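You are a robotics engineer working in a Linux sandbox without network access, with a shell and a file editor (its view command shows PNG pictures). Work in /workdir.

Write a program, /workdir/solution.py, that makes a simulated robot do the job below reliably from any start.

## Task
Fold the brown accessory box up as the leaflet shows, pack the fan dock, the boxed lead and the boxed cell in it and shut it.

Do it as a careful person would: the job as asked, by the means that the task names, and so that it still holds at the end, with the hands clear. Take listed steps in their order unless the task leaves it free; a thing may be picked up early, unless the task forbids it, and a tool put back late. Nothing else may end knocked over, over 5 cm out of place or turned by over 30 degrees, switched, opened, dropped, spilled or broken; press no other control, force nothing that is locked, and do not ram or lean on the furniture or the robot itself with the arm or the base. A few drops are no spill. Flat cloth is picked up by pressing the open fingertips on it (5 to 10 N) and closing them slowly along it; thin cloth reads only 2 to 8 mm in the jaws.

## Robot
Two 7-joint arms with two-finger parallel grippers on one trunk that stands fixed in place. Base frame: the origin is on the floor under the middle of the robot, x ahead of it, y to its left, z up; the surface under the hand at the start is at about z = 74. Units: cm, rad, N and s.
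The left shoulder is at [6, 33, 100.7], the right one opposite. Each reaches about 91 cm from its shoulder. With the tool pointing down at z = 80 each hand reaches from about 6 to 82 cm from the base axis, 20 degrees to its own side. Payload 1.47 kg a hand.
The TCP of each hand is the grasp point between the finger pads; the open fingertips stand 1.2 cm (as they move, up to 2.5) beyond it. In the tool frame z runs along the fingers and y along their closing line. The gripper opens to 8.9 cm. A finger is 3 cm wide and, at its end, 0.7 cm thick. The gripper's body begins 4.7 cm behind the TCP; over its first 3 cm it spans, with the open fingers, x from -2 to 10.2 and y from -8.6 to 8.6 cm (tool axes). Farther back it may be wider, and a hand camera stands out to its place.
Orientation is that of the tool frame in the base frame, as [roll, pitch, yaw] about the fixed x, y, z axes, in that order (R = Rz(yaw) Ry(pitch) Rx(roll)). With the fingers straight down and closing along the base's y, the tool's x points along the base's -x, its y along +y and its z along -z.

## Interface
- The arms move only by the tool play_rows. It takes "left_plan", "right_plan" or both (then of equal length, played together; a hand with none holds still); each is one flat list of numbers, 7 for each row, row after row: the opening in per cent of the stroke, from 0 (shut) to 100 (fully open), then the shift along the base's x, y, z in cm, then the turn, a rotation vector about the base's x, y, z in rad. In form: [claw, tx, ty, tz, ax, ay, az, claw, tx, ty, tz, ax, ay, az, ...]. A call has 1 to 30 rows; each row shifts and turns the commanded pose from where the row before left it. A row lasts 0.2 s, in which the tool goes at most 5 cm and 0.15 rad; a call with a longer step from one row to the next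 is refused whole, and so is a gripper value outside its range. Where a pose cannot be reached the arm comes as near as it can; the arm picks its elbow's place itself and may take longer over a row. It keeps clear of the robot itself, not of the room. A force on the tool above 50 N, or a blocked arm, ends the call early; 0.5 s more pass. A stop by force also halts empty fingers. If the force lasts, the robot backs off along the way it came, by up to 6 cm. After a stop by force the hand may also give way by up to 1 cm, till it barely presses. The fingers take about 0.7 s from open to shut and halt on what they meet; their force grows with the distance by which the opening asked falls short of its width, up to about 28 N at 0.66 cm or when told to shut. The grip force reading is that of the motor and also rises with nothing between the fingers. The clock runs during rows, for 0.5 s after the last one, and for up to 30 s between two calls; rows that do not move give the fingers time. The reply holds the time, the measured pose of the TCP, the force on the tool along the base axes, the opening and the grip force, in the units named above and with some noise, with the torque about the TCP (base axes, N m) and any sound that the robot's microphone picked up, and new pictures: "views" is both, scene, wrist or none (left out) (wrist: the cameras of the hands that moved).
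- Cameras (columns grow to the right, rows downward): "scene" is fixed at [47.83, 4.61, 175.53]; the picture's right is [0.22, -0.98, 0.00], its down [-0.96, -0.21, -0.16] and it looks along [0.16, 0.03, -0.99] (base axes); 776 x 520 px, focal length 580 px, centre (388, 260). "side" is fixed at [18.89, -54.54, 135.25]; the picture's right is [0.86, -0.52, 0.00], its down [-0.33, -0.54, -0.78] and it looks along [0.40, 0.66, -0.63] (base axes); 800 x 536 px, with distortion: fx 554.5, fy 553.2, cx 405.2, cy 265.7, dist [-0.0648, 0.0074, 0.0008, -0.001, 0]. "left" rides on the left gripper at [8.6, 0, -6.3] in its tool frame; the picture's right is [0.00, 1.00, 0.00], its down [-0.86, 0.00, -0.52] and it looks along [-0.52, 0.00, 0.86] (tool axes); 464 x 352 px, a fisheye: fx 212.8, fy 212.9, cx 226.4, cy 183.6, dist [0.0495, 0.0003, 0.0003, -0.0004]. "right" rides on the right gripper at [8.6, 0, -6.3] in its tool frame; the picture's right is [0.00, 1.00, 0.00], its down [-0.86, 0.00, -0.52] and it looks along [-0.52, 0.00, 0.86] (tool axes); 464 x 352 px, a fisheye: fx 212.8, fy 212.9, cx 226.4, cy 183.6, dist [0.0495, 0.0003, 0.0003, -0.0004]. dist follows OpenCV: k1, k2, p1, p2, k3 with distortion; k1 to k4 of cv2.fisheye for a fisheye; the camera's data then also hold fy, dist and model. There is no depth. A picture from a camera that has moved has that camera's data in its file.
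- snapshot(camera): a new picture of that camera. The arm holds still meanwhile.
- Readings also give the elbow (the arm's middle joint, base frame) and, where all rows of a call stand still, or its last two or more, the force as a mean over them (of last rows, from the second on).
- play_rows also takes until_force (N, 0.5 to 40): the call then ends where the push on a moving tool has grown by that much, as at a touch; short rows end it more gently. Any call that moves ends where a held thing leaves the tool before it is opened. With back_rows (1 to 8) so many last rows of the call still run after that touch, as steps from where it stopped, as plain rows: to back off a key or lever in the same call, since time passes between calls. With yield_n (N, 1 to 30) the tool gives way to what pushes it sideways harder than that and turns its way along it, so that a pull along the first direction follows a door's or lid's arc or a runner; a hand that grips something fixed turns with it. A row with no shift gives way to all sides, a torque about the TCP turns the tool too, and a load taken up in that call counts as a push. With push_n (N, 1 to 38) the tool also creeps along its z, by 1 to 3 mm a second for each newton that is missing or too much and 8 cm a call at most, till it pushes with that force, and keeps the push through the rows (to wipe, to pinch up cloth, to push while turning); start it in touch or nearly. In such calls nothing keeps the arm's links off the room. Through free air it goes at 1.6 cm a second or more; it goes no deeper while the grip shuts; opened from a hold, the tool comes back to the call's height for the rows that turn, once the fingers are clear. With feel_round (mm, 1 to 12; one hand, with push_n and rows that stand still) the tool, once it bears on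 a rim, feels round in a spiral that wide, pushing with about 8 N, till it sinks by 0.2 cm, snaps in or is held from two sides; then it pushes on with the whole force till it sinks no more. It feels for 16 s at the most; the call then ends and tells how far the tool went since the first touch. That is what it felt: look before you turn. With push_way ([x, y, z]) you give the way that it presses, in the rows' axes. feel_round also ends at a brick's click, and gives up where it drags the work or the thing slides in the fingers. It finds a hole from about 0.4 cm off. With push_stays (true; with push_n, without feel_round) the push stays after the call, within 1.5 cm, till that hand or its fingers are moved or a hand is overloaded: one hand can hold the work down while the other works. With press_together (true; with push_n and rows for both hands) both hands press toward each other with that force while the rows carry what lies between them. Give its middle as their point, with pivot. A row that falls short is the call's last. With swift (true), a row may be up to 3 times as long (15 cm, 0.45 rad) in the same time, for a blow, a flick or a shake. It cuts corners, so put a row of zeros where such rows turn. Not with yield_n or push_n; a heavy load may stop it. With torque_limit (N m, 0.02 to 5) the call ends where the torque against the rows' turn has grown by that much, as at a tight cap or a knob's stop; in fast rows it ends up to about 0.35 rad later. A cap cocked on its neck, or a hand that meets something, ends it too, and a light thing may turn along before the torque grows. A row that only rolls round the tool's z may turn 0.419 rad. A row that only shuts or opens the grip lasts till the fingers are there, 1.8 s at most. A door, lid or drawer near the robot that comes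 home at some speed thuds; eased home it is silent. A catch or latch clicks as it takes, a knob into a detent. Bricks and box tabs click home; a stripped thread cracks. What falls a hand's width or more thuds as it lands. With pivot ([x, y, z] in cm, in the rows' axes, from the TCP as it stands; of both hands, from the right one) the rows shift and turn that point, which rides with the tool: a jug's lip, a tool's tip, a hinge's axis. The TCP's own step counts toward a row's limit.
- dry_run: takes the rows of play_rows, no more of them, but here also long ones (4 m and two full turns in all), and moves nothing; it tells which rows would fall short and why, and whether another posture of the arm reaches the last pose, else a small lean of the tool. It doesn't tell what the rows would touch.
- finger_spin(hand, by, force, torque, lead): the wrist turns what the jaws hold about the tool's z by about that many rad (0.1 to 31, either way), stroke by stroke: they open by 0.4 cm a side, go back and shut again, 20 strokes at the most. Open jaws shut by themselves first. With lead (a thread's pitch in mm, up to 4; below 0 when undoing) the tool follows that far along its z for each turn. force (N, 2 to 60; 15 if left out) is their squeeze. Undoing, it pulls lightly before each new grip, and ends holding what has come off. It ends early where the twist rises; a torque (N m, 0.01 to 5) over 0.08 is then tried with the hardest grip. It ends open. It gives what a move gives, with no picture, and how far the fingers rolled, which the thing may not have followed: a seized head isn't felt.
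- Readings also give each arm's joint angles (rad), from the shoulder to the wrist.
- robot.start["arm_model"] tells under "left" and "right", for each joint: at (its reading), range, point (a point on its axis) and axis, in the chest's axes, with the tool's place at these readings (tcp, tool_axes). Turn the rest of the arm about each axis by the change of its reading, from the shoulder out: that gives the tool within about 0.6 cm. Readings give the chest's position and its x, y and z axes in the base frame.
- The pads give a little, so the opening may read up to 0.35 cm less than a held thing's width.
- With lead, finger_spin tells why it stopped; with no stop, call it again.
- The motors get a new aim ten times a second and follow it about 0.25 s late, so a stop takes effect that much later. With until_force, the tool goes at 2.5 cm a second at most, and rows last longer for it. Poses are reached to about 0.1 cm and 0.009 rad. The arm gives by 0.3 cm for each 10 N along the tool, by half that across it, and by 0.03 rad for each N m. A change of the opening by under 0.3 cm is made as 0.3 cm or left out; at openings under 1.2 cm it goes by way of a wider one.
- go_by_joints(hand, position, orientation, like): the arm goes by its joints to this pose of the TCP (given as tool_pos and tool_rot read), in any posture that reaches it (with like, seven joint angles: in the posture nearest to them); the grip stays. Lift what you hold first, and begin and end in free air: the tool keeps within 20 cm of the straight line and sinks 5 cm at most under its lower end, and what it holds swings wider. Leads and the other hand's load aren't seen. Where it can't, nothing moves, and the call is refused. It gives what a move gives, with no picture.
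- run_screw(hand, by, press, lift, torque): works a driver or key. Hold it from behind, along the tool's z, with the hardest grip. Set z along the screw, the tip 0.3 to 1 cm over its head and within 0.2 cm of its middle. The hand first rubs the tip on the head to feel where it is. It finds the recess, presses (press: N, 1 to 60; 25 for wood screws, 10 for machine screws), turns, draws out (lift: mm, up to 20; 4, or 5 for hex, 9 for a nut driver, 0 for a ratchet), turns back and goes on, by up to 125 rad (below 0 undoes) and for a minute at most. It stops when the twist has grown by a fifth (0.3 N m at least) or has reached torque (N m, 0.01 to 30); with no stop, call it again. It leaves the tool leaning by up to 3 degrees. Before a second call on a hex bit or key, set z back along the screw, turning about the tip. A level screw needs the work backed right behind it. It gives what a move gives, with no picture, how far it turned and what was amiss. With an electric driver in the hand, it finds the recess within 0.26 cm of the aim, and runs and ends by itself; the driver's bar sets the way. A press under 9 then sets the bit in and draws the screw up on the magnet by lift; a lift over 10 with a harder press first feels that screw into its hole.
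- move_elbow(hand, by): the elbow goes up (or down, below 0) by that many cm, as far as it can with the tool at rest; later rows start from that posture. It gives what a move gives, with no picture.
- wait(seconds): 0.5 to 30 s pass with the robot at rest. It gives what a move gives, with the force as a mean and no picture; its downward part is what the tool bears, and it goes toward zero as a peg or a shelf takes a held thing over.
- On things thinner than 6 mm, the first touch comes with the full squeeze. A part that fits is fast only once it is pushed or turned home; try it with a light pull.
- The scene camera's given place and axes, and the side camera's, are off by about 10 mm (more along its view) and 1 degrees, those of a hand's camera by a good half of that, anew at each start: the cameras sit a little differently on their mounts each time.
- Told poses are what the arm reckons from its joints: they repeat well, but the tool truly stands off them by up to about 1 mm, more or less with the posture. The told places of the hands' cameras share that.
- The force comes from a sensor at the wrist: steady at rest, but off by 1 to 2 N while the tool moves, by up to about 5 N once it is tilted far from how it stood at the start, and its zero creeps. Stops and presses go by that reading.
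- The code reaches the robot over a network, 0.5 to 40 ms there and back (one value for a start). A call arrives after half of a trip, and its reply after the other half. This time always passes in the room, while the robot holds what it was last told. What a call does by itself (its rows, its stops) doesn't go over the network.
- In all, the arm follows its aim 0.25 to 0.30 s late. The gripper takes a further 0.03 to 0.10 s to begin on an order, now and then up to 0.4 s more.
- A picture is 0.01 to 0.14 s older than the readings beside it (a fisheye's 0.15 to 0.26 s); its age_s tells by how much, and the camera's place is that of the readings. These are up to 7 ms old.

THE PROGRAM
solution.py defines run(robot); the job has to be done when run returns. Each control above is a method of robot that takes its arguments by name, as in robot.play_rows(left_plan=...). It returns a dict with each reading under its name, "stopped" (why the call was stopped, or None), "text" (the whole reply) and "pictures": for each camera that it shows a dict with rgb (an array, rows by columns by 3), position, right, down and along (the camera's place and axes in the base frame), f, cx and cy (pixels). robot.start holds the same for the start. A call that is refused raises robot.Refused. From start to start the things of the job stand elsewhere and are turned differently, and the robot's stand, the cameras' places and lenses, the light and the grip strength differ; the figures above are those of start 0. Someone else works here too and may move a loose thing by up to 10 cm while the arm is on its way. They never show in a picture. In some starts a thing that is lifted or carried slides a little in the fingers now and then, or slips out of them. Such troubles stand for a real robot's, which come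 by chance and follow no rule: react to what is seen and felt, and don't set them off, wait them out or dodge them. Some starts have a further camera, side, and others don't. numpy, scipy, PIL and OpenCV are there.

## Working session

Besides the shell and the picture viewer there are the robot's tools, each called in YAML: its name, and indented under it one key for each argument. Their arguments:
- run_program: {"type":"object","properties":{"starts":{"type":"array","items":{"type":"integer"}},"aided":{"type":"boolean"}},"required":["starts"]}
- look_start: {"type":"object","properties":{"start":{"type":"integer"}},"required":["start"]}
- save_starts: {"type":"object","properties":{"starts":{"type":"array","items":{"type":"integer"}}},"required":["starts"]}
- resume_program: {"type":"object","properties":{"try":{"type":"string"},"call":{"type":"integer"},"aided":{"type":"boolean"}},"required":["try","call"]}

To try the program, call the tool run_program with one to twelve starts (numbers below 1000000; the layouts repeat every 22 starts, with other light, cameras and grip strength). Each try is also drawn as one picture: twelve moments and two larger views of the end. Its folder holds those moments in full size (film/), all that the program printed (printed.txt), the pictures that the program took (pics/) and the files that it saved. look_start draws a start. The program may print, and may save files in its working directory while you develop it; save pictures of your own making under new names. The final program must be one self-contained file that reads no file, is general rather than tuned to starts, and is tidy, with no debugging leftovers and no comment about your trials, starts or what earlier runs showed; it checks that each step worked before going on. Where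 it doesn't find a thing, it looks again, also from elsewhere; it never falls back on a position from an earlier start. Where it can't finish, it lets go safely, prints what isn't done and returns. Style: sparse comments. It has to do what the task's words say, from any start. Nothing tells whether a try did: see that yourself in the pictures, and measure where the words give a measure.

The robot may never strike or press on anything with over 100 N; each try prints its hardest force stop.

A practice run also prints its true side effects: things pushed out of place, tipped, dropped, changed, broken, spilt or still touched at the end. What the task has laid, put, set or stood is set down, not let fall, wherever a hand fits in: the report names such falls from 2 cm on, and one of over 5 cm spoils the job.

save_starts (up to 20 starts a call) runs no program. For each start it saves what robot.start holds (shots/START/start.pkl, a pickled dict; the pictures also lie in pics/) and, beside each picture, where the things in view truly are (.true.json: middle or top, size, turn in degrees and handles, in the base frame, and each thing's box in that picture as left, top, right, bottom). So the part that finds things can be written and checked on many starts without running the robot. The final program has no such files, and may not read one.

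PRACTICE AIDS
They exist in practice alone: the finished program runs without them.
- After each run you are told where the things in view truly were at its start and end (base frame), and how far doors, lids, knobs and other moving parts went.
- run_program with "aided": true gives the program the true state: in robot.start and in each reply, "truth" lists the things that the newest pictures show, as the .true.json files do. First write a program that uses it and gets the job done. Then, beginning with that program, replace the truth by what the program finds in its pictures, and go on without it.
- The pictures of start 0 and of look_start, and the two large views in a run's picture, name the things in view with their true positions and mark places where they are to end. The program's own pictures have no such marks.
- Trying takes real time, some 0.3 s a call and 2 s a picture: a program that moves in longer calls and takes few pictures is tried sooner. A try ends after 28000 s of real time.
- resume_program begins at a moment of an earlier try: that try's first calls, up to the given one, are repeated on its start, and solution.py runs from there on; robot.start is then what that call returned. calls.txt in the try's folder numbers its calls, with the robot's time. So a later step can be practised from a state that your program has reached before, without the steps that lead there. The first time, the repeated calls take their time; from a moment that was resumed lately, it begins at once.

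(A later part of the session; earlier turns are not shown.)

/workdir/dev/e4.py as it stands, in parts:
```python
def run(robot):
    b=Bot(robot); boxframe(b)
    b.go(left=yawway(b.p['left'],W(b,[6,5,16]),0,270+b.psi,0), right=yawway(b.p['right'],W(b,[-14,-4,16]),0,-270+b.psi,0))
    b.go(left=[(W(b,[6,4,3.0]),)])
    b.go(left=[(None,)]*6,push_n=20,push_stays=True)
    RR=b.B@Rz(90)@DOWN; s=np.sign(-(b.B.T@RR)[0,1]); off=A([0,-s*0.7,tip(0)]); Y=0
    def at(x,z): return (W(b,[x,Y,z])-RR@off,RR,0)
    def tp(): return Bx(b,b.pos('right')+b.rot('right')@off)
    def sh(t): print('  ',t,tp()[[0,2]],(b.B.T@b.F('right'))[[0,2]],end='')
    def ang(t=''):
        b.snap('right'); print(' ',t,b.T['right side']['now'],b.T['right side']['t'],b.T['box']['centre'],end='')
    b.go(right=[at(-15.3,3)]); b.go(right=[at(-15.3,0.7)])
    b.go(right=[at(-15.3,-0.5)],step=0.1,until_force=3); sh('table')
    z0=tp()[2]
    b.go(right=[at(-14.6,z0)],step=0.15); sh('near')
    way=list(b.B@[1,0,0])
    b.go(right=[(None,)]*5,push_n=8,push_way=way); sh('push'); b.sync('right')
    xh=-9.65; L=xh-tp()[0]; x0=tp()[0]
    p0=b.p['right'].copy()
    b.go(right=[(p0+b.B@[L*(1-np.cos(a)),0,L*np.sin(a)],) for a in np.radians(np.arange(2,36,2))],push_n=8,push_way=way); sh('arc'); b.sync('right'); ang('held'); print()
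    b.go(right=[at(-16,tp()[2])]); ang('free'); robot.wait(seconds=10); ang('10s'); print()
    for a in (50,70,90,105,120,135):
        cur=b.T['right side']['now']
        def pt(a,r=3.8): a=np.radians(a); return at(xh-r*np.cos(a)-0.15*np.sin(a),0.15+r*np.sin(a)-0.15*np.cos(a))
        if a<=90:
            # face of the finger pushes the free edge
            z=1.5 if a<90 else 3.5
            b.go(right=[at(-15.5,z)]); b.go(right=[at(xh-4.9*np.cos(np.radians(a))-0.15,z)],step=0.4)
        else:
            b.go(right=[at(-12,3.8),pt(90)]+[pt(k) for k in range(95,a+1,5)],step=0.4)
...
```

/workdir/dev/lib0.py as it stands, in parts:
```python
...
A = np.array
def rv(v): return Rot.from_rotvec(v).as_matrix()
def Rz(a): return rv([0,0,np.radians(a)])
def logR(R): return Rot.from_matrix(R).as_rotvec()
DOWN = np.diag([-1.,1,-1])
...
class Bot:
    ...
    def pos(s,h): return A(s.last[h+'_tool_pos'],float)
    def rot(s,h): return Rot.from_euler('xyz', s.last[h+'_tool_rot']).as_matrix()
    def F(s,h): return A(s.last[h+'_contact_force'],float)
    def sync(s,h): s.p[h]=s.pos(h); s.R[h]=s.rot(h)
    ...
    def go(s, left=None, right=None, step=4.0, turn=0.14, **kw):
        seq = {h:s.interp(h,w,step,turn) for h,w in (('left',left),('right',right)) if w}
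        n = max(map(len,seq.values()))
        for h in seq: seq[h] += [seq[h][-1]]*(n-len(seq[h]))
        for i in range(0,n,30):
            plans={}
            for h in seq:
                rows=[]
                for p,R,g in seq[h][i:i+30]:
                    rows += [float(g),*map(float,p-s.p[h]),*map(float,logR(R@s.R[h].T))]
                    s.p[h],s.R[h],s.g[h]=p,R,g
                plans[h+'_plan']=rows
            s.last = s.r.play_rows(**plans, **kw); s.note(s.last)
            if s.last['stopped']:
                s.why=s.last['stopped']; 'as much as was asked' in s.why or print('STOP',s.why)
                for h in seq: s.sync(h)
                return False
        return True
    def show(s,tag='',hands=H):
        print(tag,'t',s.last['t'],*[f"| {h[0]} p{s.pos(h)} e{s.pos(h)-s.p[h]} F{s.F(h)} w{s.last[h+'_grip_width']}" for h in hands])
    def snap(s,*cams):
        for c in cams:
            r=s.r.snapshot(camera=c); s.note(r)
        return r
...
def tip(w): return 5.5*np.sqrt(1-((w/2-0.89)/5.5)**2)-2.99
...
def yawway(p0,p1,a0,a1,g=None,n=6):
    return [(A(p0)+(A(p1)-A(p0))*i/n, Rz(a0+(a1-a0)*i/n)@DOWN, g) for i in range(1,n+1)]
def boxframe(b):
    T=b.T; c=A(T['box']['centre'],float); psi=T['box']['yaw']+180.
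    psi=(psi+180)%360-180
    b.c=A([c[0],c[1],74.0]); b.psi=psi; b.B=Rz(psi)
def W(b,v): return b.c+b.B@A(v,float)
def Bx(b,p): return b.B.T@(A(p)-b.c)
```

View /workdir/tmp/a.png

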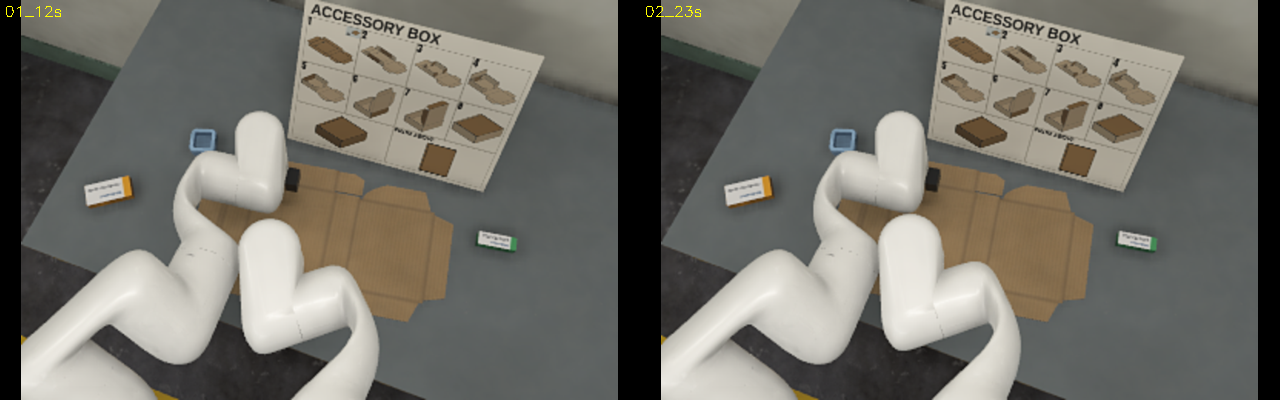

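```bash
cd /workdir; cat >> dev/lib0.py <<'E'
class Kin:
    def __init__(s, m, chest):
        s.at=A(m['at']); s.rng=A(m['range']); s.pt=A(m['point'])+chest; s.ax=A(m['axis']); s.ax/=np.linalg.norm(s.ax,axis=1)[:,None]
        s.tcp=A(m['tcp'])+chest; u,_,v=np.linalg.svd(A(m['tool_axes']).T); s.R0=u@v
    def fk(s,q):
        R=np.eye(3); t=np.zeros(3); P=[]; X=[]
        Rs=Rot.from_rotvec(s.ax*(A(q)-s.at)[:,None]).as_matrix()
        for i in range(7):
            P.append(R@s.pt[i]+t); X.append(R@s.ax[i])
            t=t+R@(s.pt[i]-Rs[i]@s.pt[i]); R=R@Rs[i]
        return R@s.tcp+t, R@s.R0, A(P), A(X)
    def ik(s,p,R,q0,free=(0,1,3,4,5,6)):
        q=A(q0,float); f=list(free)
        for _ in range(60):
            pp,RR,P,X=s.fk(q); e=np.r_[p-pp,30*logR(R@RR.T)]
            if np.linalg.norm(e)<0.02: break
            J=np.vstack([np.cross(X,pp-P).T,30*X.T])[:,f]
            d=np.linalg.solve(J.T@J+1.0*np.eye(len(f)),J.T@e); q[f]+=d*min(1,0.5/np.abs(d).max())
        q[6]=(q[6]+np.pi)%(2*np.pi)-np.pi
        return q,np.linalg.norm(e)
def posture(b,h,p,R,j3=0.15):
    k=Kin(b.r.start['arm_model'][h],A(b.r.start['chest position']))
    q,e=k.ik(A(p),R,[0.4,0.3,j3,1.6,0,1.2,0]); return q,e
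def joints_to(b,h,p,R,j3=0.15):
    q,e=posture(b,h,p,R,j3)
    b.last=b.r.go_by_joints(hand=h,position=list(map(float,p)),orientation=list(map(float,Rot.from_matrix(R).as_euler('xyz'))),like=list(map(float,q)))
    b.p[h]=A(p,float); b.R[h]=R; b.sync(h)
    print('joints',h,q,round(e,2),A(b.last[h+'_joint angles']))
def short(rep):
    return [l for l in rep['text'].split('\n') if ':' not in l[:32] or not l.startswith(('left','right','chest','t:'))]
E
python3 - <<'E'
import re
s=open('/workdir/dev/lib0.py').read()
s=s.replace("""            if s.last['stopped']:
""","""            x=[l for l in short(s.last) if 'as much as was asked' not in l]
            if x: print('NOTE',x)
            if s.last['stopped']:
""")
open('/workdir/dev/lib0.py','w').write(s)
s=open('/workdir/dev/e4.py').read()
s=s.replace("""    b.go(left=yawway(b.p['left'],W(b,[6,5,16]),0,270+b.psi,0), right=yawway(b.p['right'],W(b,[-14,-4,16]),0,-270+b.psi,0))
    b.go(left=[(W(b,[6,4,3.0]),)])""","""    b.go(left=[(None,None,0)],right=[(None,None,0)])
    RL=b.B@rv([-0.3,0,0])@Rz(270)@DOWN
    joints_to(b,'left',W(b,[3,9,16]),RL); joints_to(b,'right',W(b,[-14,-4,16]),b.B@Rz(90)@DOWN)
    b.go(left=[(W(b,[3,4,0.9])-RL[:,2]*2.44,)]); print(b.last['left_joint angles'])""")
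s=s.replace("push_n=20,push_stays=True)","push_n=20,push_stays=True,push_way=[0,0,-1]); b.show('hold')")
s=s.replace("    z0=tp()[2]\n","    z0=tp()[2]\n    if z0>0.3: return\n")
s=s.replace("    for a in (50,","    if b.T['right side']['now']<10: return\n    for a in (50,")
s=s.replace("b.T['right side']['t'],b.T['box']['centre'],","")
open('/workdir/dev/e4.py','w').write(s)
E
cat dev/lib0.py dev/e4.py > solution.py
```

```text
(no output)
```

run_program:
  starts: [12]
  aided: true

```text
start 12: the program ran to its end; ended at 39 s after 16 calls; force stops 0; side effects: ac box is still touched; picture: runs/009_start12/film.png
truly, at the start (base frame, cm): brown accessory box middle [62.7, 8.6, 74.1], turned -171.0 degrees; fan dock middle [74.4, 31.8, 75.0], turned 18.0 degrees; brown accessory box inside top [62.8, 8.4, 74.3], turned -171.0 degrees; boxed lead middle [57.5, 45.1, 74.9], turned 125.0 degrees; boxed cell middle [74.3, -31.0, 75.0], turned 99.0 degrees; brown accessory box right front ear middle [49.1, 17.3, 74.1], turned to -0.0 degrees (shut 90.0, open 0.0); brown accessory box right back ear middle [52.4, -3.7, 74.1], turned to 0.0 degrees (shut 90.0, open 0.0); brown accessory box right side middle [50.8, 6.7, 74.1], turned to 0.0 degrees (shut 90.0, open 0.0); brown accessory box right lid wing middle [55.0, -13.9, 74.1], turned to 0.0 degrees (shut 90.0, open 0.0); brown accessory box inner wall middle [60.2, 24.6, 74.1], turned to -0.0 degrees (shut 90.0, open 0.0); brown accessory box wall top middle [60.6, 21.9, 74.1], turned to -0.0 degrees (shut 90.0, open 0.0); brown accessory box front wall middle [61.1, 19.1, 74.1], turned to -0.0 degrees (shut 90.0, open 0.0); brown accessory box back wall middle [64.4, -1.9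, 74.1], turned to -0.0 degrees (shut 90.0, open 0.0); brown accessory box lid middle [66.0, -11.9, 74.1], turned to 0.0 degrees (shut 90.0, open 0.0)
truly, at the end (base frame, cm): brown accessory box middle [62.9, 8.6, 74.1], turned -171.0 degrees; fan dock middle [74.4, 31.8, 75.0], turned 18.0 degrees; brown accessory box inside top [63.0, 8.4, 74.3], turned -171.0 degrees; boxed lead middle [57.5, 45.1, 74.9], turned 125.0 degrees; boxed cell middle [74.3, -31.0, 75.0], turned 99.0 degrees; brown accessory box right side middle [51.0, 6.7, 74.2], turned to 0.0 degrees (shut 90.0, open 0.0); brown accessory box front wall middle [61.3, 19.1, 74.2], turned to 0.0 degrees (shut 90.0, open 0.0); brown accessory box wall top middle [60.8, 21.8, 74.2], turned to -0.0 degrees (shut 90.0, open 0.0); brown accessory box left side middle [74.9, 10.5, 74.1], turned to 0.0 degrees (shut 90.0, open 0.0); brown accessory box left front ear middle [73.2, 21.1, 74.2], turned to 0.0 degrees (shut 90.0, open 0.0); brown accessory box inner wall middle [60.4, 24.5, 74.2], turned to -0.0 degrees (shut 90.0, open 0.0); brown accessory box right front ear middle [49.3, 17.3, 74.2], turned to 0.0 degrees (shut 90.0, open 0.0); brown accessory box right back ear middle [52.7, -3.8, 74.2], turned to 0.0 degrees (shut 90.0, open 0.0); brown accessory box back wall middle [64.6, -1.9, 74.1], turned to 0.0 degrees (shut 90.0, open 0.0); brown accessory box left back ear middle [76.6, 0.0, 74.2], turned to 0.0 degrees (shut 90.0, open 0.0); brown accessory box right lid wing middle [55.3, -13.9, 74.2], turned to 0.0 degrees (shut 90.0, open 0.0)
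truly, parts that move: brown accessory box right front ear turns from 90 (shut) to 0 (open) degrees: -0 at the start, -0 to -0 on the way, 0 at the end; brown accessory box right back ear turns from 90 (shut) to 0 (open) degrees: 0 at the start, 0 to 0 on the way, 0 at the end; brown accessory box right side turns from 90 (shut) to 0 (open) degrees: 0 at the start, 0 to 0 on the way, 0 at the end; brown accessory box right lid wing turns from 90 (shut) to 0 (open) degrees: 0 at the start, 0 to 0 on the way, 0 at the end; brown accessory box inner wall turns from 90 (shut) to 0 (open) degrees: -0 at the start, -0 to -0 on the way, -0 at the end; brown accessory box wall top turns from 90 (shut) to 0 (open) degrees: -0 at the start, -0 to -0 on the way, -0 at the end; brown accessory box front wall turns from 90 (shut) to 0 (open) degrees: -0 at the start, -0 to -0 on the way, 0 at the end; brown accessory box back wall turns from 90 (shut) to 0 (open) degrees: -0 at the start, -0 to -0 on the way, 0 at the end
NOTE ["left joints allow a turn about the tool's z of: [1.571, -6.109]", "right joints allow a turn about the tool's z of: [5.585, -0.524]"]
joints left [0.04 0.44 0.15 1.7  0.28 0.92 1.74] 0.0 [0.07 0.44 0.11 1.7  0.3  0.93 1.73]
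joints right [ 0.55  0.37  0.15  1.76 -0.06  1.02  2.14] 0.0 [ 0.56  0.37  0.14  1.76 -0.06  1.02  2.13]
NOTE ["left joints allow a turn about the tool's z of: [5.585, -1.571]"]
[0.119, 0.689, 0.152, 1.705, 0.295, 0.658, 1.733]
NOTE ["left joints allow a turn about the tool's z of: [5.585, -1.571]"]
hold t 15.7 | l p[65.07 13.69 77.08] e[ 0.15 -0.04 -0.15] F[-9.5  2.7 20.2] w0.0 | r p[49.47  2.42 90.07] e[-0.05 -0.01  0.04] F[0.  0.2 0. ] w0.0
NOTE ["right joints allow a turn about the tool's z of: [1.396, -5.934]"]
NOTE ["right joints allow a turn about the tool's z of: [1.396, -5.934]"]
NOTE ["right joints allow a turn about the tool's z of: [1.396, -5.934]"]
   table [-15.39  -0.04] [-0.2  0. ]NOTE ["right joints allow a turn about the tool's z of: [1.396, -5.934]"]
   near [-14.56  -0.02] [-0.97  1.6 ]NOTE ["right joints allow a turn about the tool's z of: [1.396, -5.76]"]
   push [-14.36  -0.02] [-8.27  4.4 ]NOTE ["right joints allow a turn about the tool's z of: [1.396, -5.76]"]
   arc [-10.22   2.59] [-0.03  0.1 ]  held 0.0
NOTE ["right joints allow a turn about the tool's z of: [1.396, -5.934]"]
  free 0.0  10s 0.0
```

```bash
cd /workdir; python3 - <<'E'
s=open('/workdir/dev/lib0.py').read()
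s=s.replace("if ':' not in l[:32] or not l.startswith(('left','right','chest','t:'))","if not l.startswith(('left','right','chest','t:'))")
open('/workdir/dev/lib0.py','w').write(s)
s=open('/workdir/dev/e4.py').read()
s=s.replace("""    b.go(right=[(None,)]*5,push_n=8,push_way=way); sh('push'); b.sync('right')
    xh=-9.65; L=xh-tp()[0]; x0=tp()[0]""","""    xh=-9.65; L=4.9""")
s=s.replace("b.go(right=[(p0+b.B@","b.go(right=[(None,)]*8+[(p0+b.B@")
open('/workdir/dev/e4.py','w').write(s)
E
cat dev/lib0.py dev/e4.py > solution.py
```

```text
(no output)
```

run_program:
  starts: [12]
  aided: true

```text
start 12: the program ran to its end; ended at 39 s after 15 calls; force stops 0; side effects: ac box is still touched; picture: runs/010_start12/film.png
truly, at the start (base frame, cm): brown accessory box middle [62.7, 8.6, 74.1], turned -171.0 degrees; fan dock middle [74.4, 31.8, 75.0], turned 18.0 degrees; brown accessory box inside top [62.8, 8.4, 74.3], turned -171.0 degrees; boxed lead middle [57.5, 45.1, 74.9], turned 125.0 degrees; boxed cell middle [74.3, -31.0, 75.0], turned 99.0 degrees; brown accessory box right front ear middle [49.1, 17.3, 74.1], turned to -0.0 degrees (shut 90.0, open 0.0); brown accessory box right back ear middle [52.4, -3.7, 74.1], turned to 0.0 degrees (shut 90.0, open 0.0); brown accessory box right side middle [50.8, 6.7, 74.1], turned to 0.0 degrees (shut 90.0, open 0.0); brown accessory box right lid wing middle [55.0, -13.9, 74.1], turned to 0.0 degrees (shut 90.0, open 0.0); brown accessory box inner wall middle [60.2, 24.6, 74.1], turned to -0.0 degrees (shut 90.0, open 0.0); brown accessory box wall top middle [60.6, 21.9, 74.1], turned to -0.0 degrees (shut 90.0, open 0.0); brown accessory box front wall middle [61.1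, 19.1, 74.1], turned to -0.0 degrees (shut 90.0, open 0.0); brown accessory box back wall middle [64.4, -1.9, 74.1], turned to -0.0 degrees (shut 90.0, open 0.0); brown accessory box lid middle [66.0, -11.9, 74.1], turned to 0.0 degrees (shut 90.0, open 0.0)
truly, at the end (base frame, cm): brown accessory box middle [62.9, 8.6, 74.1], turned -171.0 degrees; fan dock middle [74.4, 31.8, 75.0], turned 18.0 degrees; brown accessory box inside top [63.0, 8.4, 74.3], turned -171.0 degrees; boxed lead middle [57.5, 45.1, 74.9], turned 125.0 degrees; boxed cell middle [74.3, -31.0, 75.0], turned 99.0 degrees; brown accessory box right side middle [51.0, 6.7, 74.1], turned to 0.0 degrees (shut 90.0, open 0.0); brown accessory box front wall middle [61.3, 19.1, 74.2], turned to 0.0 degrees (shut 90.0, open 0.0); brown accessory box wall top middle [60.8, 21.8, 74.2], turned to -0.0 degrees (shut 90.0, open 0.0); brown accessory box left side middle [74.9, 10.5, 74.2], turned to 0.0 degrees (shut 90.0, open 0.0); brown accessory box left front ear middle [73.2, 21.1, 74.2], turned to 0.0 degrees (shut 90.0, open 0.0); brown accessory box inner wall middle [60.4, 24.6, 74.2], turned to -0.0 degrees (shut 90.0, open 0.0); brown accessory box right back ear middle [52.6, -3.7, 74.2], turned to 0.0 degrees (shut 90.0, open 0.0); brown accessory box right front ear middle [49.3, 17.3, 74.2], turned to 0.0 degrees (shut 90.0, open 0.0); brown accessory box back wall middle [64.6, -1.9, 74.1], turned to 0.0 degrees (shut 90.0, open 0.0); brown accessory box left back ear middle [76.5, 0.0, 74.2], turned to 0.0 degrees (shut 90.0, open 0.0); brown accessory box right lid wing middle [55.3, -13.9, 74.2], turned to 0.0 degrees (shut 90.0, open 0.0)
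truly, parts that move: brown accessory box right front ear turns from 90 (shut) to 0 (open) degrees: -0 at the start, -0 to -0 on the way, 0 at the end; brown accessory box right back ear turns from 90 (shut) to 0 (open) degrees: 0 at the start, 0 to 0 on the way, 0 at the end; brown accessory box right side turns from 90 (shut) to 0 (open) degrees: 0 at the start, 0 to 0 on the way, 0 at the end; brown accessory box right lid wing turns from 90 (shut) to 0 (open) degrees: 0 at the start, 0 to 0 on the way, 0 at the end; brown accessory box inner wall turns from 90 (shut) to 0 (open) degrees: -0 at the start, -0 to -0 on the way, -0 at the end; brown accessory box wall top turns from 90 (shut) to 0 (open) degrees: -0 at the start, -0 to -0 on the way, -0 at the end; brown accessory box front wall turns from 90 (shut) to 0 (open) degrees: -0 at the start, -0 to -0 on the way, 0 at the end; brown accessory box back wall turns from 90 (shut) to 0 (open) degrees: -0 at the start, -0 to -0 on the way, 0 at the end
joints left [0.04 0.44 0.15 1.7  0.28 0.92 1.74] 0.0 [0.07 0.44 0.11 1.7  0.3  0.93 1.73]
joints right [ 0.55  0.37  0.15  1.76 -0.06  1.02  2.14] 0.0 [ 0.57  0.37  0.13  1.76 -0.05  1.02  2.13]
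[0.119, 0.688, 0.154, 1.707, 0.291, 0.658, 1.737]
hold t 15.8 | l p[65.   13.63 77.06] e[ 0.08 -0.1  -0.17] F[-9.5  1.6 20.1] w0.0 | r p[49.49  2.45 90.05] e[-0.01  0.    0.07] F[-0.1  0.1  0. ] w0.0
   table [-15.38  -0.04] [-0.21  0.1 ]   near [-14.52   0.01] [0.03 0.1 ]   arc [-10.57   2.68] [0.11 0.2 ]  held 0.0
  free 0.0  10s 0.0
```

```bash
cd /workdir; cat > dev/e5.py <<'E'
def run(robot):
    b=Bot(robot); boxframe(b)
    b.go(left=[(None,None,0)],right=[(None,None,0)])
    RL=b.B@rv([-0.3,0,0])@Rz(270)@DOWN
    joints_to(b,'left',W(b,[3,9,16]),RL); joints_to(b,'right',W(b,[-14,-4,16]),b.B@Rz(90)@DOWN)
    b.go(left=[(W(b,[3,4,0.9])-RL[:,2]*2.44,)])
    b.go(left=[(None,)]*6,push_n=20,push_stays=True,push_way=[0,0,-1])
    def trial(name,RR,off,g,pre,Y=-1):
        print('==',name)
        def at(x,z): return (W(b,[x,Y,z])-RR@off,RR,g)
        def tp(): return Bx(b,b.pos('right')+b.rot('right')@off)
        def Fb(): return b.B.T@b.F('right')
        def sh():
            b.snap('right'); print(' (%.2f %.2f F %.1f %.1f a %.1f)'%(*tp()[[0,2]],*Fb()[[0,2]],b.T['right side']['now']),end='')
        b.go(right=[at(-15.5,3)]); b.go(right=[at(-15.5,0.7)])
        b.go(right=[at(-15.5,-0.5)],step=0.1,until_force=3)
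        z0=tp()[2]-0.03; x=-14.6
        for i in range(12):
            b.go(right=[at(x,z0)],step=0.1)
            if -Fb()[0]-0.6*Fb()[2]>pre: break
            x+=0.12
        sh()
        for k in range(1,14):
            z=z0+0.12*k; dx=4.9-np.sqrt(4.9**2-(0.12*k)**2)
            b.go(right=[at(x+dx,z)],step=0.06); sh()
            if abs(Fb()[0])<0.5: break
        print()
        b.go(right=[at(x,z+0.5),at(-16,z+0.5),at(-16,5)])
        if b.T['right side']['now']>0.5:
            b.go(right=[at(-13,4),at(-13,0.32)],step=0.5); b.go(right=[at(-13,4),at(-16,5)])
    def lean(a): return b.B@rv([0,-np.radians(a),0])
    R=lean(3)@Rz(90)@DOWN; s=np.sign(-(b.B.T@R)[0,1])
    trial('closed y 0',lean(0)@Rz(90)@DOWN,A([0,-s*0.7,tip(0)]),0,5)
    trial('closed y -10',lean(-10)@Rz(90)@DOWN,A([0,-s*0.7,tip(0)]),0,5)
    trial('closed y +5',lean(5)@Rz(90)@DOWN,A([0,-s*0.7,tip(0)]),0,5)
    trial('open 3',R,A([0,s*4.435,tip(8.87)]),100,6,Y=-4)
    b.go(right=[(W(b,[-17,-5,9]),b.B@Rz(90)@DOWN,0),(None,b.B@Rz(180)@DOWN),(None,b.B@Rz(270)@DOWN),(None,b.B@Rz(0)@DOWN)])
    trial('closed x 0',lean(0)@DOWN,A([-1.5,0,tip(0)]),0,5)
E
cat dev/lib0.py dev/e5.py > solution.py
```

```text
(no output)
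```

run_program:
  starts: [12]
  aided: true

```text
start 12: the program ran to its end; ended at 152 s after 154 calls; force stops 0; side effects: ac box is still touched; picture: runs/011_start12/film.png
truly, at the start (base frame, cm): brown accessory box middle [62.7, 8.6, 74.1], turned -171.0 degrees; fan dock middle [74.4, 31.8, 75.0], turned 18.0 degrees; brown accessory box inside top [62.8, 8.4, 74.3], turned -171.0 degrees; boxed lead middle [57.5, 45.1, 74.9], turned 125.0 degrees; boxed cell middle [74.3, -31.0, 75.0], turned 99.0 degrees; brown accessory box right front ear middle [49.1, 17.3, 74.1], turned to -0.0 degrees (shut 90.0, open 0.0); brown accessory box right back ear middle [52.4, -3.7, 74.1], turned to 0.0 degrees (shut 90.0, open 0.0); brown accessory box right side middle [50.8, 6.7, 74.1], turned to 0.0 degrees (shut 90.0, open 0.0); brown accessory box right lid wing middle [55.0, -13.9, 74.1], turned to 0.0 degrees (shut 90.0, open 0.0); brown accessory box inner wall middle [60.2, 24.6, 74.1], turned to -0.0 degrees (shut 90.0, open 0.0); brown accessory box wall top middle [60.6, 21.9, 74.1], turned to -0.0 degrees (shut 90.0, open 0.0); brown accessory box front wall middle [61.1, 19.1, 74.1], turned to -0.0 degrees (shut 90.0, open 0.0); brown accessory box back wall middle [64.4, -1.9, 74.1], turned to -0.0 degrees (shut 90.0, open 0.0); brown accessory box lid middle [66.0, -11.9, 74.1], turned to 0.0 degrees (shut 90.0, open 0.0)
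truly, at the end (base frame, cm): brown accessory box middle [63.2, 8.6, 74.1], turned -171.0 degrees; fan dock middle [74.4, 31.8, 75.0], turned 18.0 degrees; brown accessory box inside top [63.2, 8.4, 74.3], turned -171.0 degrees; boxed lead middle [57.5, 45.1, 74.9], turned 125.0 degrees; boxed cell middle [74.3, -31.0, 75.0], turned 99.0 degrees; brown accessory box front wall middle [61.4, 19.0, 74.2], turned to 0.0 degrees (shut 90.0, open 0.0); brown accessory box right side middle [51.2, 6.6, 74.2], turned to 0.8 degrees (shut 90.0, open 0.0); brown accessory box wall top middle [61.0, 21.8, 74.2], turned to -0.0 degrees (shut 90.0, open 0.0); brown accessory box left side middle [75.1, 10.5, 74.1], turned to 0.0 degrees (shut 90.0, open 0.0); brown accessory box left front ear middle [73.3, 21.1, 74.2], turned to 0.0 degrees (shut 90.0, open 0.0); brown accessory box inner wall middle [60.5, 24.5, 74.2], turned to -0.0 degrees (shut 90.0, open 0.0); brown accessory box right back ear middle [53.0, -3.9, 74.2], turned to 0.1 degrees (shut 90.0, open 0.0); brown accessory box right front ear middle [49.5, 17.2, 74.2], turned to 0.1 degrees (shut 90.0, open 0.0); brown accessory box back wall middle [64.9, -1.9, 74.1], turned to 0.0 degrees (shut 90.0, open 0.0); brown accessory box left back ear middle [76.8, 0.1, 74.2], turned to 0.0 degrees (shut 90.0, open 0.0); brown accessory box right lid wing middle [55.7, -14.0, 74.2], turned to -0.0 degrees (shut 90.0, open 0.0)
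truly, parts that move: brown accessory box right front ear turns from 90 (shut) to 0 (open) degrees: -0 at the start, -0 to 0.1 on the way, 0.1 at the end; brown accessory box right back ear turns from 90 (shut) to 0 (open) degrees: 0 at the start, 0 to 0.1 on the way, 0.1 at the end; brown accessory box right side turns from 90 (shut) to 0 (open) degrees: 0 at the start, 0 to 10.4 on the way, 0.8 at the end; brown accessory box right lid wing turns from 90 (shut) to 0 (open) degrees: 0 at the start, 0 to 0 on the way, -0 at the end; brown accessory box inner wall turns from 90 (shut) to 0 (open) degrees: -0 at the start, -0 to -0 on the way, -0 at the end; brown accessory box wall top turns from 90 (shut) to 0 (open) degrees: -0 at the start, -0 to -0 on the way, -0 at the end; brown accessory box front wall turns from 90 (shut) to 0 (open) degrees: -0 at the start, -0 to -0 on the way, 0 at the end; brown accessory box back wall turns from 90 (shut) to 0 (open) degrees: -0 at the start, -0 to -0 on the way, 0 at the end
joints left [0.04 0.44 0.15 1.7  0.28 0.92 1.74] 0.0 [0.06 0.44 0.12 1.7  0.29 0.93 1.73]
joints right [ 0.55  0.37  0.15  1.76 -0.06  1.02  2.14] 0.0 [ 0.58  0.37  0.13  1.76 -0.06  1.02  2.13]
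== closed y 0
 (-14.35 -0.03 F -8.2 3.4 a -0.0) (-14.36 -0.04 F -7.6 1.8 a -0.0) (-14.35 -0.04 F -6.6 -0.1 a 0.0) (-14.34 0.04 F -6.3 -0.6 a 0.9) (-14.32 0.15 F -6.5 -1.1 a 2.2) (-14.30 0.23 F -6.1 -1.1 a 3.2) (-14.27 0.40 F -6.0 -1.6 a 5.0) (-14.25 0.48 F -5.9 -1.5 a 6.2) (-14.22 0.60 F -5.9 -1.6 a 7.1) (-14.18 0.67 F -5.7 -1.9 a 8.0) (-14.18 0.79 F -5.8 -2.1 a 9.3) (-14.15 0.85 F -5.7 -2.1 a 9.9) (-13.61 1.39 F 0.0 0.1 a 0.0)
== closed y -10
 (-13.34 0.17 F -3.4 5.4 a -0.0) (-13.18 0.19 F -2.0 3.4 a -0.0) (-13.11 0.18 F -1.1 2.5 a -0.0) (-13.14 0.22 F 0.2 0.3 a -0.0)
== closed y +5
 (-13.27 0.33 F -2.6 4.7 a -0.0) (-13.08 0.32 F -1.6 3.0 a -0.0) (-13.08 0.33 F 0.7 1.9 a -0.0) (-13.09 0.36 F 0.1 0.1 a -0.0)
== open 3
 (-14.22 -0.01 F -8.5 4.0 a -0.0) (-14.22 -0.01 F -8.4 3.0 a -0.0) (-14.20 0.00 F -7.1 -0.1 a 0.2) (-14.19 0.04 F -6.9 -0.3 a 0.4) (-14.18 0.17 F -6.7 -0.4 a 1.8) (-14.17 0.35 F -5.1 -0.7 a 3.9) (-14.13 0.42 F -4.9 -1.4 a 4.9) (-14.14 0.57 F -6.3 -1.6 a 6.5) (-14.08 0.63 F -6.6 -1.8 a 7.4) (-14.05 0.71 F -6.4 -1.9 a 8.2) (-14.03 0.89 F -6.3 -2.1 a 10.0) (-14.00 0.94 F -6.4 -2.1 a 10.4) (-13.58 1.43 F 0.3 0.0 a -0.0)
== closed x 0
 (-14.14 -0.03 F -6.0 1.6 a 0.0) (-14.14 -0.02 F -5.0 -0.4 a 0.2) (-14.12 0.08 F -4.7 -1.0 a 1.3) (-14.16 0.14 F -4.5 -1.0 a 2.0) (-14.14 0.26 F -4.5 -1.3 a 3.4) (-14.14 0.32 F -4.2 -1.4 a 4.4) (-14.11 0.43 F -4.3 -1.7 a 5.3) (-13.77 0.80 F -0.0 -0.1 a 0.8)
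```

```bash
cd /workdir; cat > dev/e6.py <<'E'
def run(robot):
    b=Bot(robot); boxframe(b)
    b.go(left=[(None,None,0)],right=[(None,None,0)])
    RL=b.B@rv([-0.3,0,0])@Rz(270)@DOWN
    joints_to(b,'left',W(b,[3,9,16]),RL); joints_to(b,'right',W(b,[-14,-4,16]),b.B@Rz(90)@DOWN)
    b.go(left=[(W(b,[4,3,0.9])-RL[:,2]*2.44,)])
    b.go(left=[(None,)]*6,push_n=32,push_stays=True,push_way=[0,0,-1]); b.show('hold')
    RR=b.B@Rz(90)@DOWN; s=np.sign(-(b.B.T@RR)[0,1]); off=A([0,-s*0.7,tip(0)]); Y=-1
    def at(x,z): return (W(b,[x,Y,z])-RR@off,RR,0)
    def tp(): return Bx(b,b.pos('right')+b.rot('right')@off)
    def Fb(): return b.B.T@b.F('right')
    def ang():
        b.snap('right'); return b.T['right side']['now']
    def sh():
        a=ang(); F=Fb(); r=np.radians(a); p=tp()
        print(' (%.2f %.2f F %.1f %.1f a %.1f Fn %.1f Ft %.1f)'%(*p[[0,2]],*F[[0,2]],a,-F[0]*np.cos(r)+F[2]*np.sin(r),-F[0]*np.sin(r)-F[2]*np.cos(r)))
    b.go(right=[at(-15.5,3)]); b.go(right=[at(-15.5,0.7)])
    b.go(right=[at(-15.5,-0.5)],step=0.1,until_force=3); print('table',tp())
    z0=tp()[2]; x=-14.6
    b.go(right=[at(-15.2,z0-0.2)],step=0.1)
    for i in range(12):
        b.go(right=[at(x,z0-0.2)],step=0.15)
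        if -Fb()[0]>17: break
        x+=0.25
    sh()
    xe=tp()[0]; xh=xe+4.9; r=xh-x
    for a in (4,8,12,16,20,25,30,36,42,50,60):
        t=np.radians(a)
        b.go(right=[at(xh-r*np.cos(t),z0+r*np.sin(t)+0.2*np.cos(t))],step=0.1); sh()
        if np.linalg.norm(Fb())<1: return
    b.go(right=[at(xh-5.3*np.cos(t),z0+5.3*np.sin(t))],step=0.2)
    b.go(right=[at(-16,5)]); print('free',ang()); robot.wait(seconds=10); print('10s',ang())
    for a in (75,90,105,120,135):
        def pt(a,r=3.8): a=np.radians(a); return at(xh-r*np.cos(a)-0.15*np.sin(a),0.15+r*np.sin(a)-0.15*np.cos(a))
        if a<=90:
            z=2 if a<90 else 3.5
            b.go(right=[at(-15.5,z)]); b.go(right=[at(xh-4.9*np.cos(np.radians(a))+0.1,z)],step=0.4)
        else:
            b.go(right=[at(-12.5,3.8),pt(90)]+[pt(k) for k in range(95,a+1,5)],step=0.4)
        sh()
        b.go(right=[at(tp()[0]-2,tp()[2]+0.5),at(-15.5,4)],step=1); print('free',ang(),end=' '); robot.wait(seconds=10); print('10s',ang())
    robot.wait(seconds=30); print(ang()); robot.wait(seconds=30); print(ang())
E
cat dev/lib0.py dev/e6.py > solution.py
```

```text
(no output)
```

run_program:
  starts: [12]
  aided: true

```text
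start 12: the program ran to its end; ended at 206 s after 79 calls; force stops 0; side effects: ac box is still touched; picture: runs/012_start12/film.png
truly, at the start (base frame, cm): brown accessory box middle [62.7, 8.6, 74.1], turned -171.0 degrees; fan dock middle [74.4, 31.8, 75.0], turned 18.0 degrees; brown accessory box inside top [62.8, 8.4, 74.3], turned -171.0 degrees; boxed lead middle [57.5, 45.1, 74.9], turned 125.0 degrees; boxed cell middle [74.3, -31.0, 75.0], turned 99.0 degrees; brown accessory box right front ear middle [49.1, 17.3, 74.1], turned to -0.0 degrees (shut 90.0, open 0.0); brown accessory box right back ear middle [52.4, -3.7, 74.1], turned to 0.0 degrees (shut 90.0, open 0.0); brown accessory box right side middle [50.8, 6.7, 74.1], turned to 0.0 degrees (shut 90.0, open 0.0); brown accessory box right lid wing middle [55.0, -13.9, 74.1], turned to 0.0 degrees (shut 90.0, open 0.0); brown accessory box inner wall middle [60.2, 24.6, 74.1], turned to -0.0 degrees (shut 90.0, open 0.0); brown accessory box wall top middle [60.6, 21.9, 74.1], turned to -0.0 degrees (shut 90.0, open 0.0); brown accessory box front wall middle [61.1, 19.1, 74.1], turned to -0.0 degrees (shut 90.0, open 0.0); brown accessory box back wall middle [64.4, -1.9, 74.1], turned to -0.0 degrees (shut 90.0, open 0.0); brown accessory box lid middle [66.0, -11.9, 74.1], turned to 0.0 degrees (shut 90.0, open 0.0)
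truly, at the end (base frame, cm): brown accessory box middle [63.4, 8.5, 74.1], turned -171.0 degrees; fan dock middle [74.4, 31.8, 75.0], turned 18.0 degrees; brown accessory box inside top [63.5, 8.4, 74.3], turned -171.0 degrees; boxed lead middle [57.5, 45.1, 74.9], turned 125.0 degrees; boxed cell middle [74.3, -31.0, 75.0], turned 99.0 degrees; brown accessory box right side middle [51.6, 6.7, 75.0], turned to 19.8 degrees (shut 90.0, open 0.0); brown accessory box front wall middle [61.8, 19.0, 74.2], turned to 0.1 degrees (shut 90.0, open 0.0); brown accessory box left side middle [75.4, 10.4, 74.2], turned to 0.1 degrees (shut 90.0, open 0.0); brown accessory box wall top middle [61.3, 21.8, 74.2], turned to -0.0 degrees (shut 90.0, open 0.0); brown accessory box left front ear middle [73.7, 21.1, 74.2], turned to 0.1 degrees (shut 90.0, open 0.0); brown accessory box right back ear middle [53.3, -3.8, 75.0], turned to 0.0 degrees (shut 90.0, open 0.0); brown accessory box inner wall middle [60.9, 24.5, 74.2], turned to -0.0 degrees (shut 90.0, open 0.0); brown accessory box right front ear middle [49.9, 17.3, 75.0], turned to 0.0 degrees (shut 90.0, open 0.0); brown accessory box back wall middle [65.1, -1.9, 74.2], turned to 0.1 degrees (shut 90.0, open 0.0); brown accessory box left back ear middle [77.0, 0.0, 74.2], turned to 0.1 degrees (shut 90.0, open 0.0); brown accessory box right lid wing middle [55.8, -14.0, 74.2], turned to -0.0 degrees (shut 90.0, open 0.0)
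truly, parts that move: brown accessory box right front ear turns from 90 (shut) to 0 (open) degrees: -0 at the start, -0 to -0 on the way, 0 at the end; brown accessory box right back ear turns from 90 (shut) to 0 (open) degrees: 0 at the start, 0 to 0 on the way, 0 at the end; brown accessory box right side turns from 90 (shut) to 0 (open) degrees: 0 at the start, 0 to 52.5 on the way, 19.8 at the end; brown accessory box right lid wing turns from 90 (shut) to 0 (open) degrees: 0 at the start, 0 to 0 on the way, -0 at the end; brown accessory box inner wall turns from 90 (shut) to 0 (open) degrees: -0 at the start, -0 to -0 on the way, -0 at the end; brown accessory box wall top turns from 90 (shut) to 0 (open) degrees: -0 at the start, -0 to -0 on the way, -0 at the end; brown accessory box front wall turns from 90 (shut) to 0 (open) degrees: -0 at the start, -0 to 0.1 on the way, 0.1 at the end; brown accessory box back wall turns from 90 (shut) to 0 (open) degrees: -0 at the start, -0 to 0.1 on the way, 0.1 at the end
joints left [0.04 0.44 0.15 1.7  0.28 0.92 1.74] 0.0 [0.06 0.44 0.12 1.7  0.29 0.93 1.73]
joints right [ 0.55  0.37  0.15  1.76 -0.06  1.02  2.14] 0.0 [ 0.58  0.37  0.12  1.76 -0.05  1.02  2.13]
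hold t 15.6 | l p[66.31 12.81 77.06] e[ 0.24 -0.09 -0.17] F[-14.2   3.6  32.4] w0.0 | r p[49.4   2.45 90.02] e[-0.1   0.02 -0.02] F[-0.2  0.   0. ] w0.0
table [-15.44  -0.98  -0.03]
 (-14.27 -0.04 F -17.2 10.8 a -0.0 Fn 17.2 Ft -10.8)
 (-14.19 0.00 F -11.2 -0.1 a 0.2 Fn 11.2 Ft 0.1)
 (-14.16 0.24 F -10.8 -0.8 a 3.5 Fn 10.7 Ft 1.5)
 (-14.11 0.52 F -10.1 -1.2 a 6.8 Fn 9.9 Ft 2.4)
 (-14.04 0.79 F -9.6 -1.6 a 9.9 Fn 9.2 Ft 3.2)
 (-13.97 0.98 F -10.1 -1.9 a 12.2 Fn 9.5 Ft 4.0)
 (-13.84 1.32 F -10.7 -1.5 a 16.3 Fn 9.8 Ft 4.4)
 (-13.75 1.54 F -11.5 -0.9 a 19.1 Fn 10.5 Ft 4.6)
 (-13.53 2.04 F -12.4 0.9 a 25.6 Fn 11.6 Ft 4.6)
 (-13.26 2.40 F -13.6 2.9 a 30.3 Fn 13.2 Ft 4.4)
 (-12.77 3.01 F -14.4 6.4 a 39.8 Fn 15.2 Ft 4.3)
 (-11.98 3.75 F -13.4 10.3 a 52.5 Fn 16.3 Ft 4.4)
free 23.3
10s 23.2
 (-10.53 1.98 F -0.0 -0.2 a 19.7 Fn -0.0 Ft 0.2)
free 19.7 10s 19.7
 (-9.33 3.45 F 0.1 0.1 a 19.7 Fn -0.1 Ft -0.1)
free 19.7 10s 19.7
 (-8.53 3.87 F 0.0 0.1 a 19.7 Fn -0.0 Ft -0.1)
free 19.7 10s 19.7
 (-7.56 3.52 F -0.0 -0.1 a 19.7 Fn -0.0 Ft 0.1)
free 19.7 10s 19.7
 (-6.78 3.00 F 0.1 -0.1 a 19.7 Fn -0.1 Ft 0.1)
free 19.7 10s 19.8
19.8
19.8
```

```bash
cd /workdir; sed -n '34,48p' runs/012_start12/calls.txt; cat > dev/e7.py <<'E'
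def run(robot):
    b=Bot(robot); b.snap('right','scene'); boxframe(b); print(b.c,b.psi); b.g={'left':0,'right':0}
    R0=b.B@Rz(90)@DOWN; s=np.sign(-(b.B.T@R0)[0,1]); off=A([0,-s*0.7,tip(0)]); Y=-1
    def RL(l): return b.B@rv([0,-np.radians(l),0])@Rz(90)@DOWN
    def at(x,z,l): return (W(b,[x,Y,z])-RL(l)@off,RL(l),0)
    def tp(): return Bx(b,b.pos('right')+b.rot('right')@off)
    def Fb(): return b.B.T@b.F('right')
    def ang():
        b.snap('right'); return b.T['right side']['now']
    def sh():
        a=ang(); F=Fb(); r=np.radians(a); p=tp()
        print(' (%.2f %.2f F %.1f %.1f a %.1f Fn %.1f Ft %.1f)'%(*p[[0,2]],*F[[0,2]],a,-F[0]*np.cos(r)+F[2]*np.sin(r),-F[0]*np.sin(r)-F[2]*np.cos(r)),end=' ')
    xh=-9.65
    def pt(a,r=4.0):
        l=max(0,min(35,100-a)); a=np.radians(a); return at(xh-r*np.cos(a)-0.15*np.sin(a),0.15+r*np.sin(a)-0.15*np.cos(a),l)
    b.go(right=[at(-16,4,35),at(-15.5,1.1,35),at(-14.0,1.1,35)],step=1)
    cur=20
    for a in (45,70,90,110,125,140,155):
        b.go(right=[pt(k) for k in range(cur,a+1,5)],step=0.4); sh()
        b.go(right=[pt(k) for k in range(a,max(15,a-56),-5)],step=0.6); cur=max(20,a-55)
        print('free',ang(),end=' '); robot.wait(seconds=10); print('10s',ang())
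    robot.wait(seconds=30); print(ang()); robot.wait(seconds=30); print(ang())
E
cat dev/lib0.py dev/e7.py > solution.py
```

```text
34 40.3 s snapshot
35 42.1 s play_rows
36 42.1 s snapshot
37 44.0 s play_rows
38 44.0 s snapshot
39 46.0 s play_rows
40 47.1 s play_rows
41 47.1 s snapshot
42 57.6 s wait
43 57.6 s snapshot
44 58.3 s play_rows
45 61.5 s play_rows
46 61.5 s snapshot
47 63.4 s play_rows
48 63.4 s snapshot
```

resume_program:
  try: "012_start12"
  call: 41
  aided: true

```text
start 12: the program ran to its end; ended at 232 s after 49 calls; force stops 0; side effects: ac box is still touched; ac box right side is still touched; picture: runs/013_start12/film.png
truly, at the start (base frame, cm): brown accessory box middle [62.7, 8.6, 74.1], turned -171.0 degrees; fan dock middle [74.4, 31.8, 75.0], turned 18.0 degrees; brown accessory box inside top [62.8, 8.4, 74.3], turned -171.0 degrees; boxed lead middle [57.5, 45.1, 74.9], turned 125.0 degrees; boxed cell middle [74.3, -31.0, 75.0], turned 99.0 degrees; brown accessory box right front ear middle [49.1, 17.3, 74.1], turned to -0.0 degrees (shut 90.0, open 0.0); brown accessory box right back ear middle [52.4, -3.7, 74.1], turned to 0.0 degrees (shut 90.0, open 0.0); brown accessory box right side middle [50.8, 6.7, 74.1], turned to 0.0 degrees (shut 90.0, open 0.0); brown accessory box right lid wing middle [55.0, -13.9, 74.1], turned to 0.0 degrees (shut 90.0, open 0.0); brown accessory box inner wall middle [60.2, 24.6, 74.1], turned to -0.0 degrees (shut 90.0, open 0.0); brown accessory box wall top middle [60.6, 21.9, 74.1], turned to -0.0 degrees (shut 90.0, open 0.0); brown accessory box front wall middle [61.1, 19.1, 74.1], turned to -0.0 degrees (shut 90.0, open 0.0); brown accessory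 box back wall middle [64.4, -1.9, 74.1], turned to -0.0 degrees (shut 90.0, open 0.0); brown accessory box lid middle [66.0, -11.9, 74.1], turned to 0.0 degrees (shut 90.0, open 0.0)
truly, at the end (base frame, cm): brown accessory box middle [63.5, 8.6, 74.1], turned -171.0 degrees; fan dock middle [74.4, 31.8, 75.0], turned 18.0 degrees; brown accessory box inside top [63.5, 8.4, 74.3], turned -171.0 degrees; boxed lead middle [57.5, 45.1, 74.9], turned 125.0 degrees; boxed cell middle [74.3, -31.0, 75.0], turned 99.0 degrees; brown accessory box right side middle [54.4, 7.1, 76.6], turned to 99.9 degrees (shut 90.0, open 0.0); brown accessory box front wall middle [61.8, 19.1, 74.2], turned to 0.1 degrees (shut 90.0, open 0.0); brown accessory box left side middle [75.4, 10.5, 74.2], turned to 0.1 degrees (shut 90.0, open 0.0); brown accessory box right back ear middle [55.9, -3.3, 76.6], turned to -3.5 degrees (shut 90.0, open 0.0); brown accessory box wall top middle [61.4, 21.8, 74.2], turned to -0.0 degrees (shut 90.0, open 0.0); brown accessory box left front ear middle [73.7, 21.1, 74.2], turned to 0.1 degrees (shut 90.0, open 0.0); brown accessory box right front ear middle [52.5, 17.7, 76.6], turned to -3.6 degrees (shut 90.0, open 0.0); brown accessory box inner wall middle [60.9, 24.5, 74.2], turned to -0.0 degrees (shut 90.0, open 0.0); brown accessory box back wall middle [65.1, -1.9, 74.1], turned to 0.0 degrees (shut 90.0, open 0.0); brown accessory box left back ear middle [77.1, 0.0, 74.2], turned to 0.1 degrees (shut 90.0, open 0.0); brown accessory box right lid wing middle [55.8, -14.0, 74.2], turned to -0.0 degrees (shut 90.0, open 0.0)
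truly, parts that move: brown accessory box right front ear turns from 90 (shut) to 0 (open) degrees: -0 at the start, -13.2 to -0 on the way, -3.6 at the end; brown accessory box right back ear turns from 90 (shut) to 0 (open) degrees: 0 at the start, -13.1 to 0 on the way, -3.5 at the end; brown accessory box right side turns from 90 (shut) to 0 (open) degrees: 0 at the start, 0 to 141.8 on the way, 99.9 at the end; brown accessory box right lid wing turns from 90 (shut) to 0 (open) degrees: 0 at the start, 0 to 0 on the way, -0 at the end; brown accessory box inner wall turns from 90 (shut) to 0 (open) degrees: -0 at the start, -0 to -0 on the way, -0 at the end; brown accessory box wall top turns from 90 (shut) to 0 (open) degrees: -0 at the start, -0 to -0 on the way, -0 at the end; brown accessory box front wall turns from 90 (shut) to 0 (open) degrees: -0 at the start, -0 to 0.1 on the way, 0.1 at the end; brown accessory box back wall turns from 90 (shut) to 0 (open) degrees: -0 at the start, -0 to 0.1 on the way, 0 at the end
[63.2  8.6 74. ] 9.0
 (-12.85 2.92 F -6.8 3.3 a 50.1 Fn 6.9 Ft 3.1) free 28.4 10s 28.1
 (-11.33 3.82 F -4.8 1.7 a 65.7 Fn 3.5 Ft 3.7) free 24.8 10s 24.4
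 (-9.87 4.19 F -2.8 1.8 a 86.4 Fn 2.0 Ft 2.6) free 37.3 10s 37.2
 (-8.50 4.10 F -3.2 1.8 a 104.2 Fn 1.0 Ft 3.5) free 54.0 10s 53.9
 (-7.46 3.69 F -2.3 3.0 a 119.3 Fn 1.5 Ft 3.5) free 67.0 10s 66.9
 (-6.67 3.01 F -1.3 3.7 a 133.5 Fn 1.8 Ft 3.5) free 84.0 10s 83.9
 (-6.20 2.53 F -6.4 10.3 a 141.8 Fn 1.3 Ft 12.1) free 101.0 10s 100.4
100.1
99.9
```

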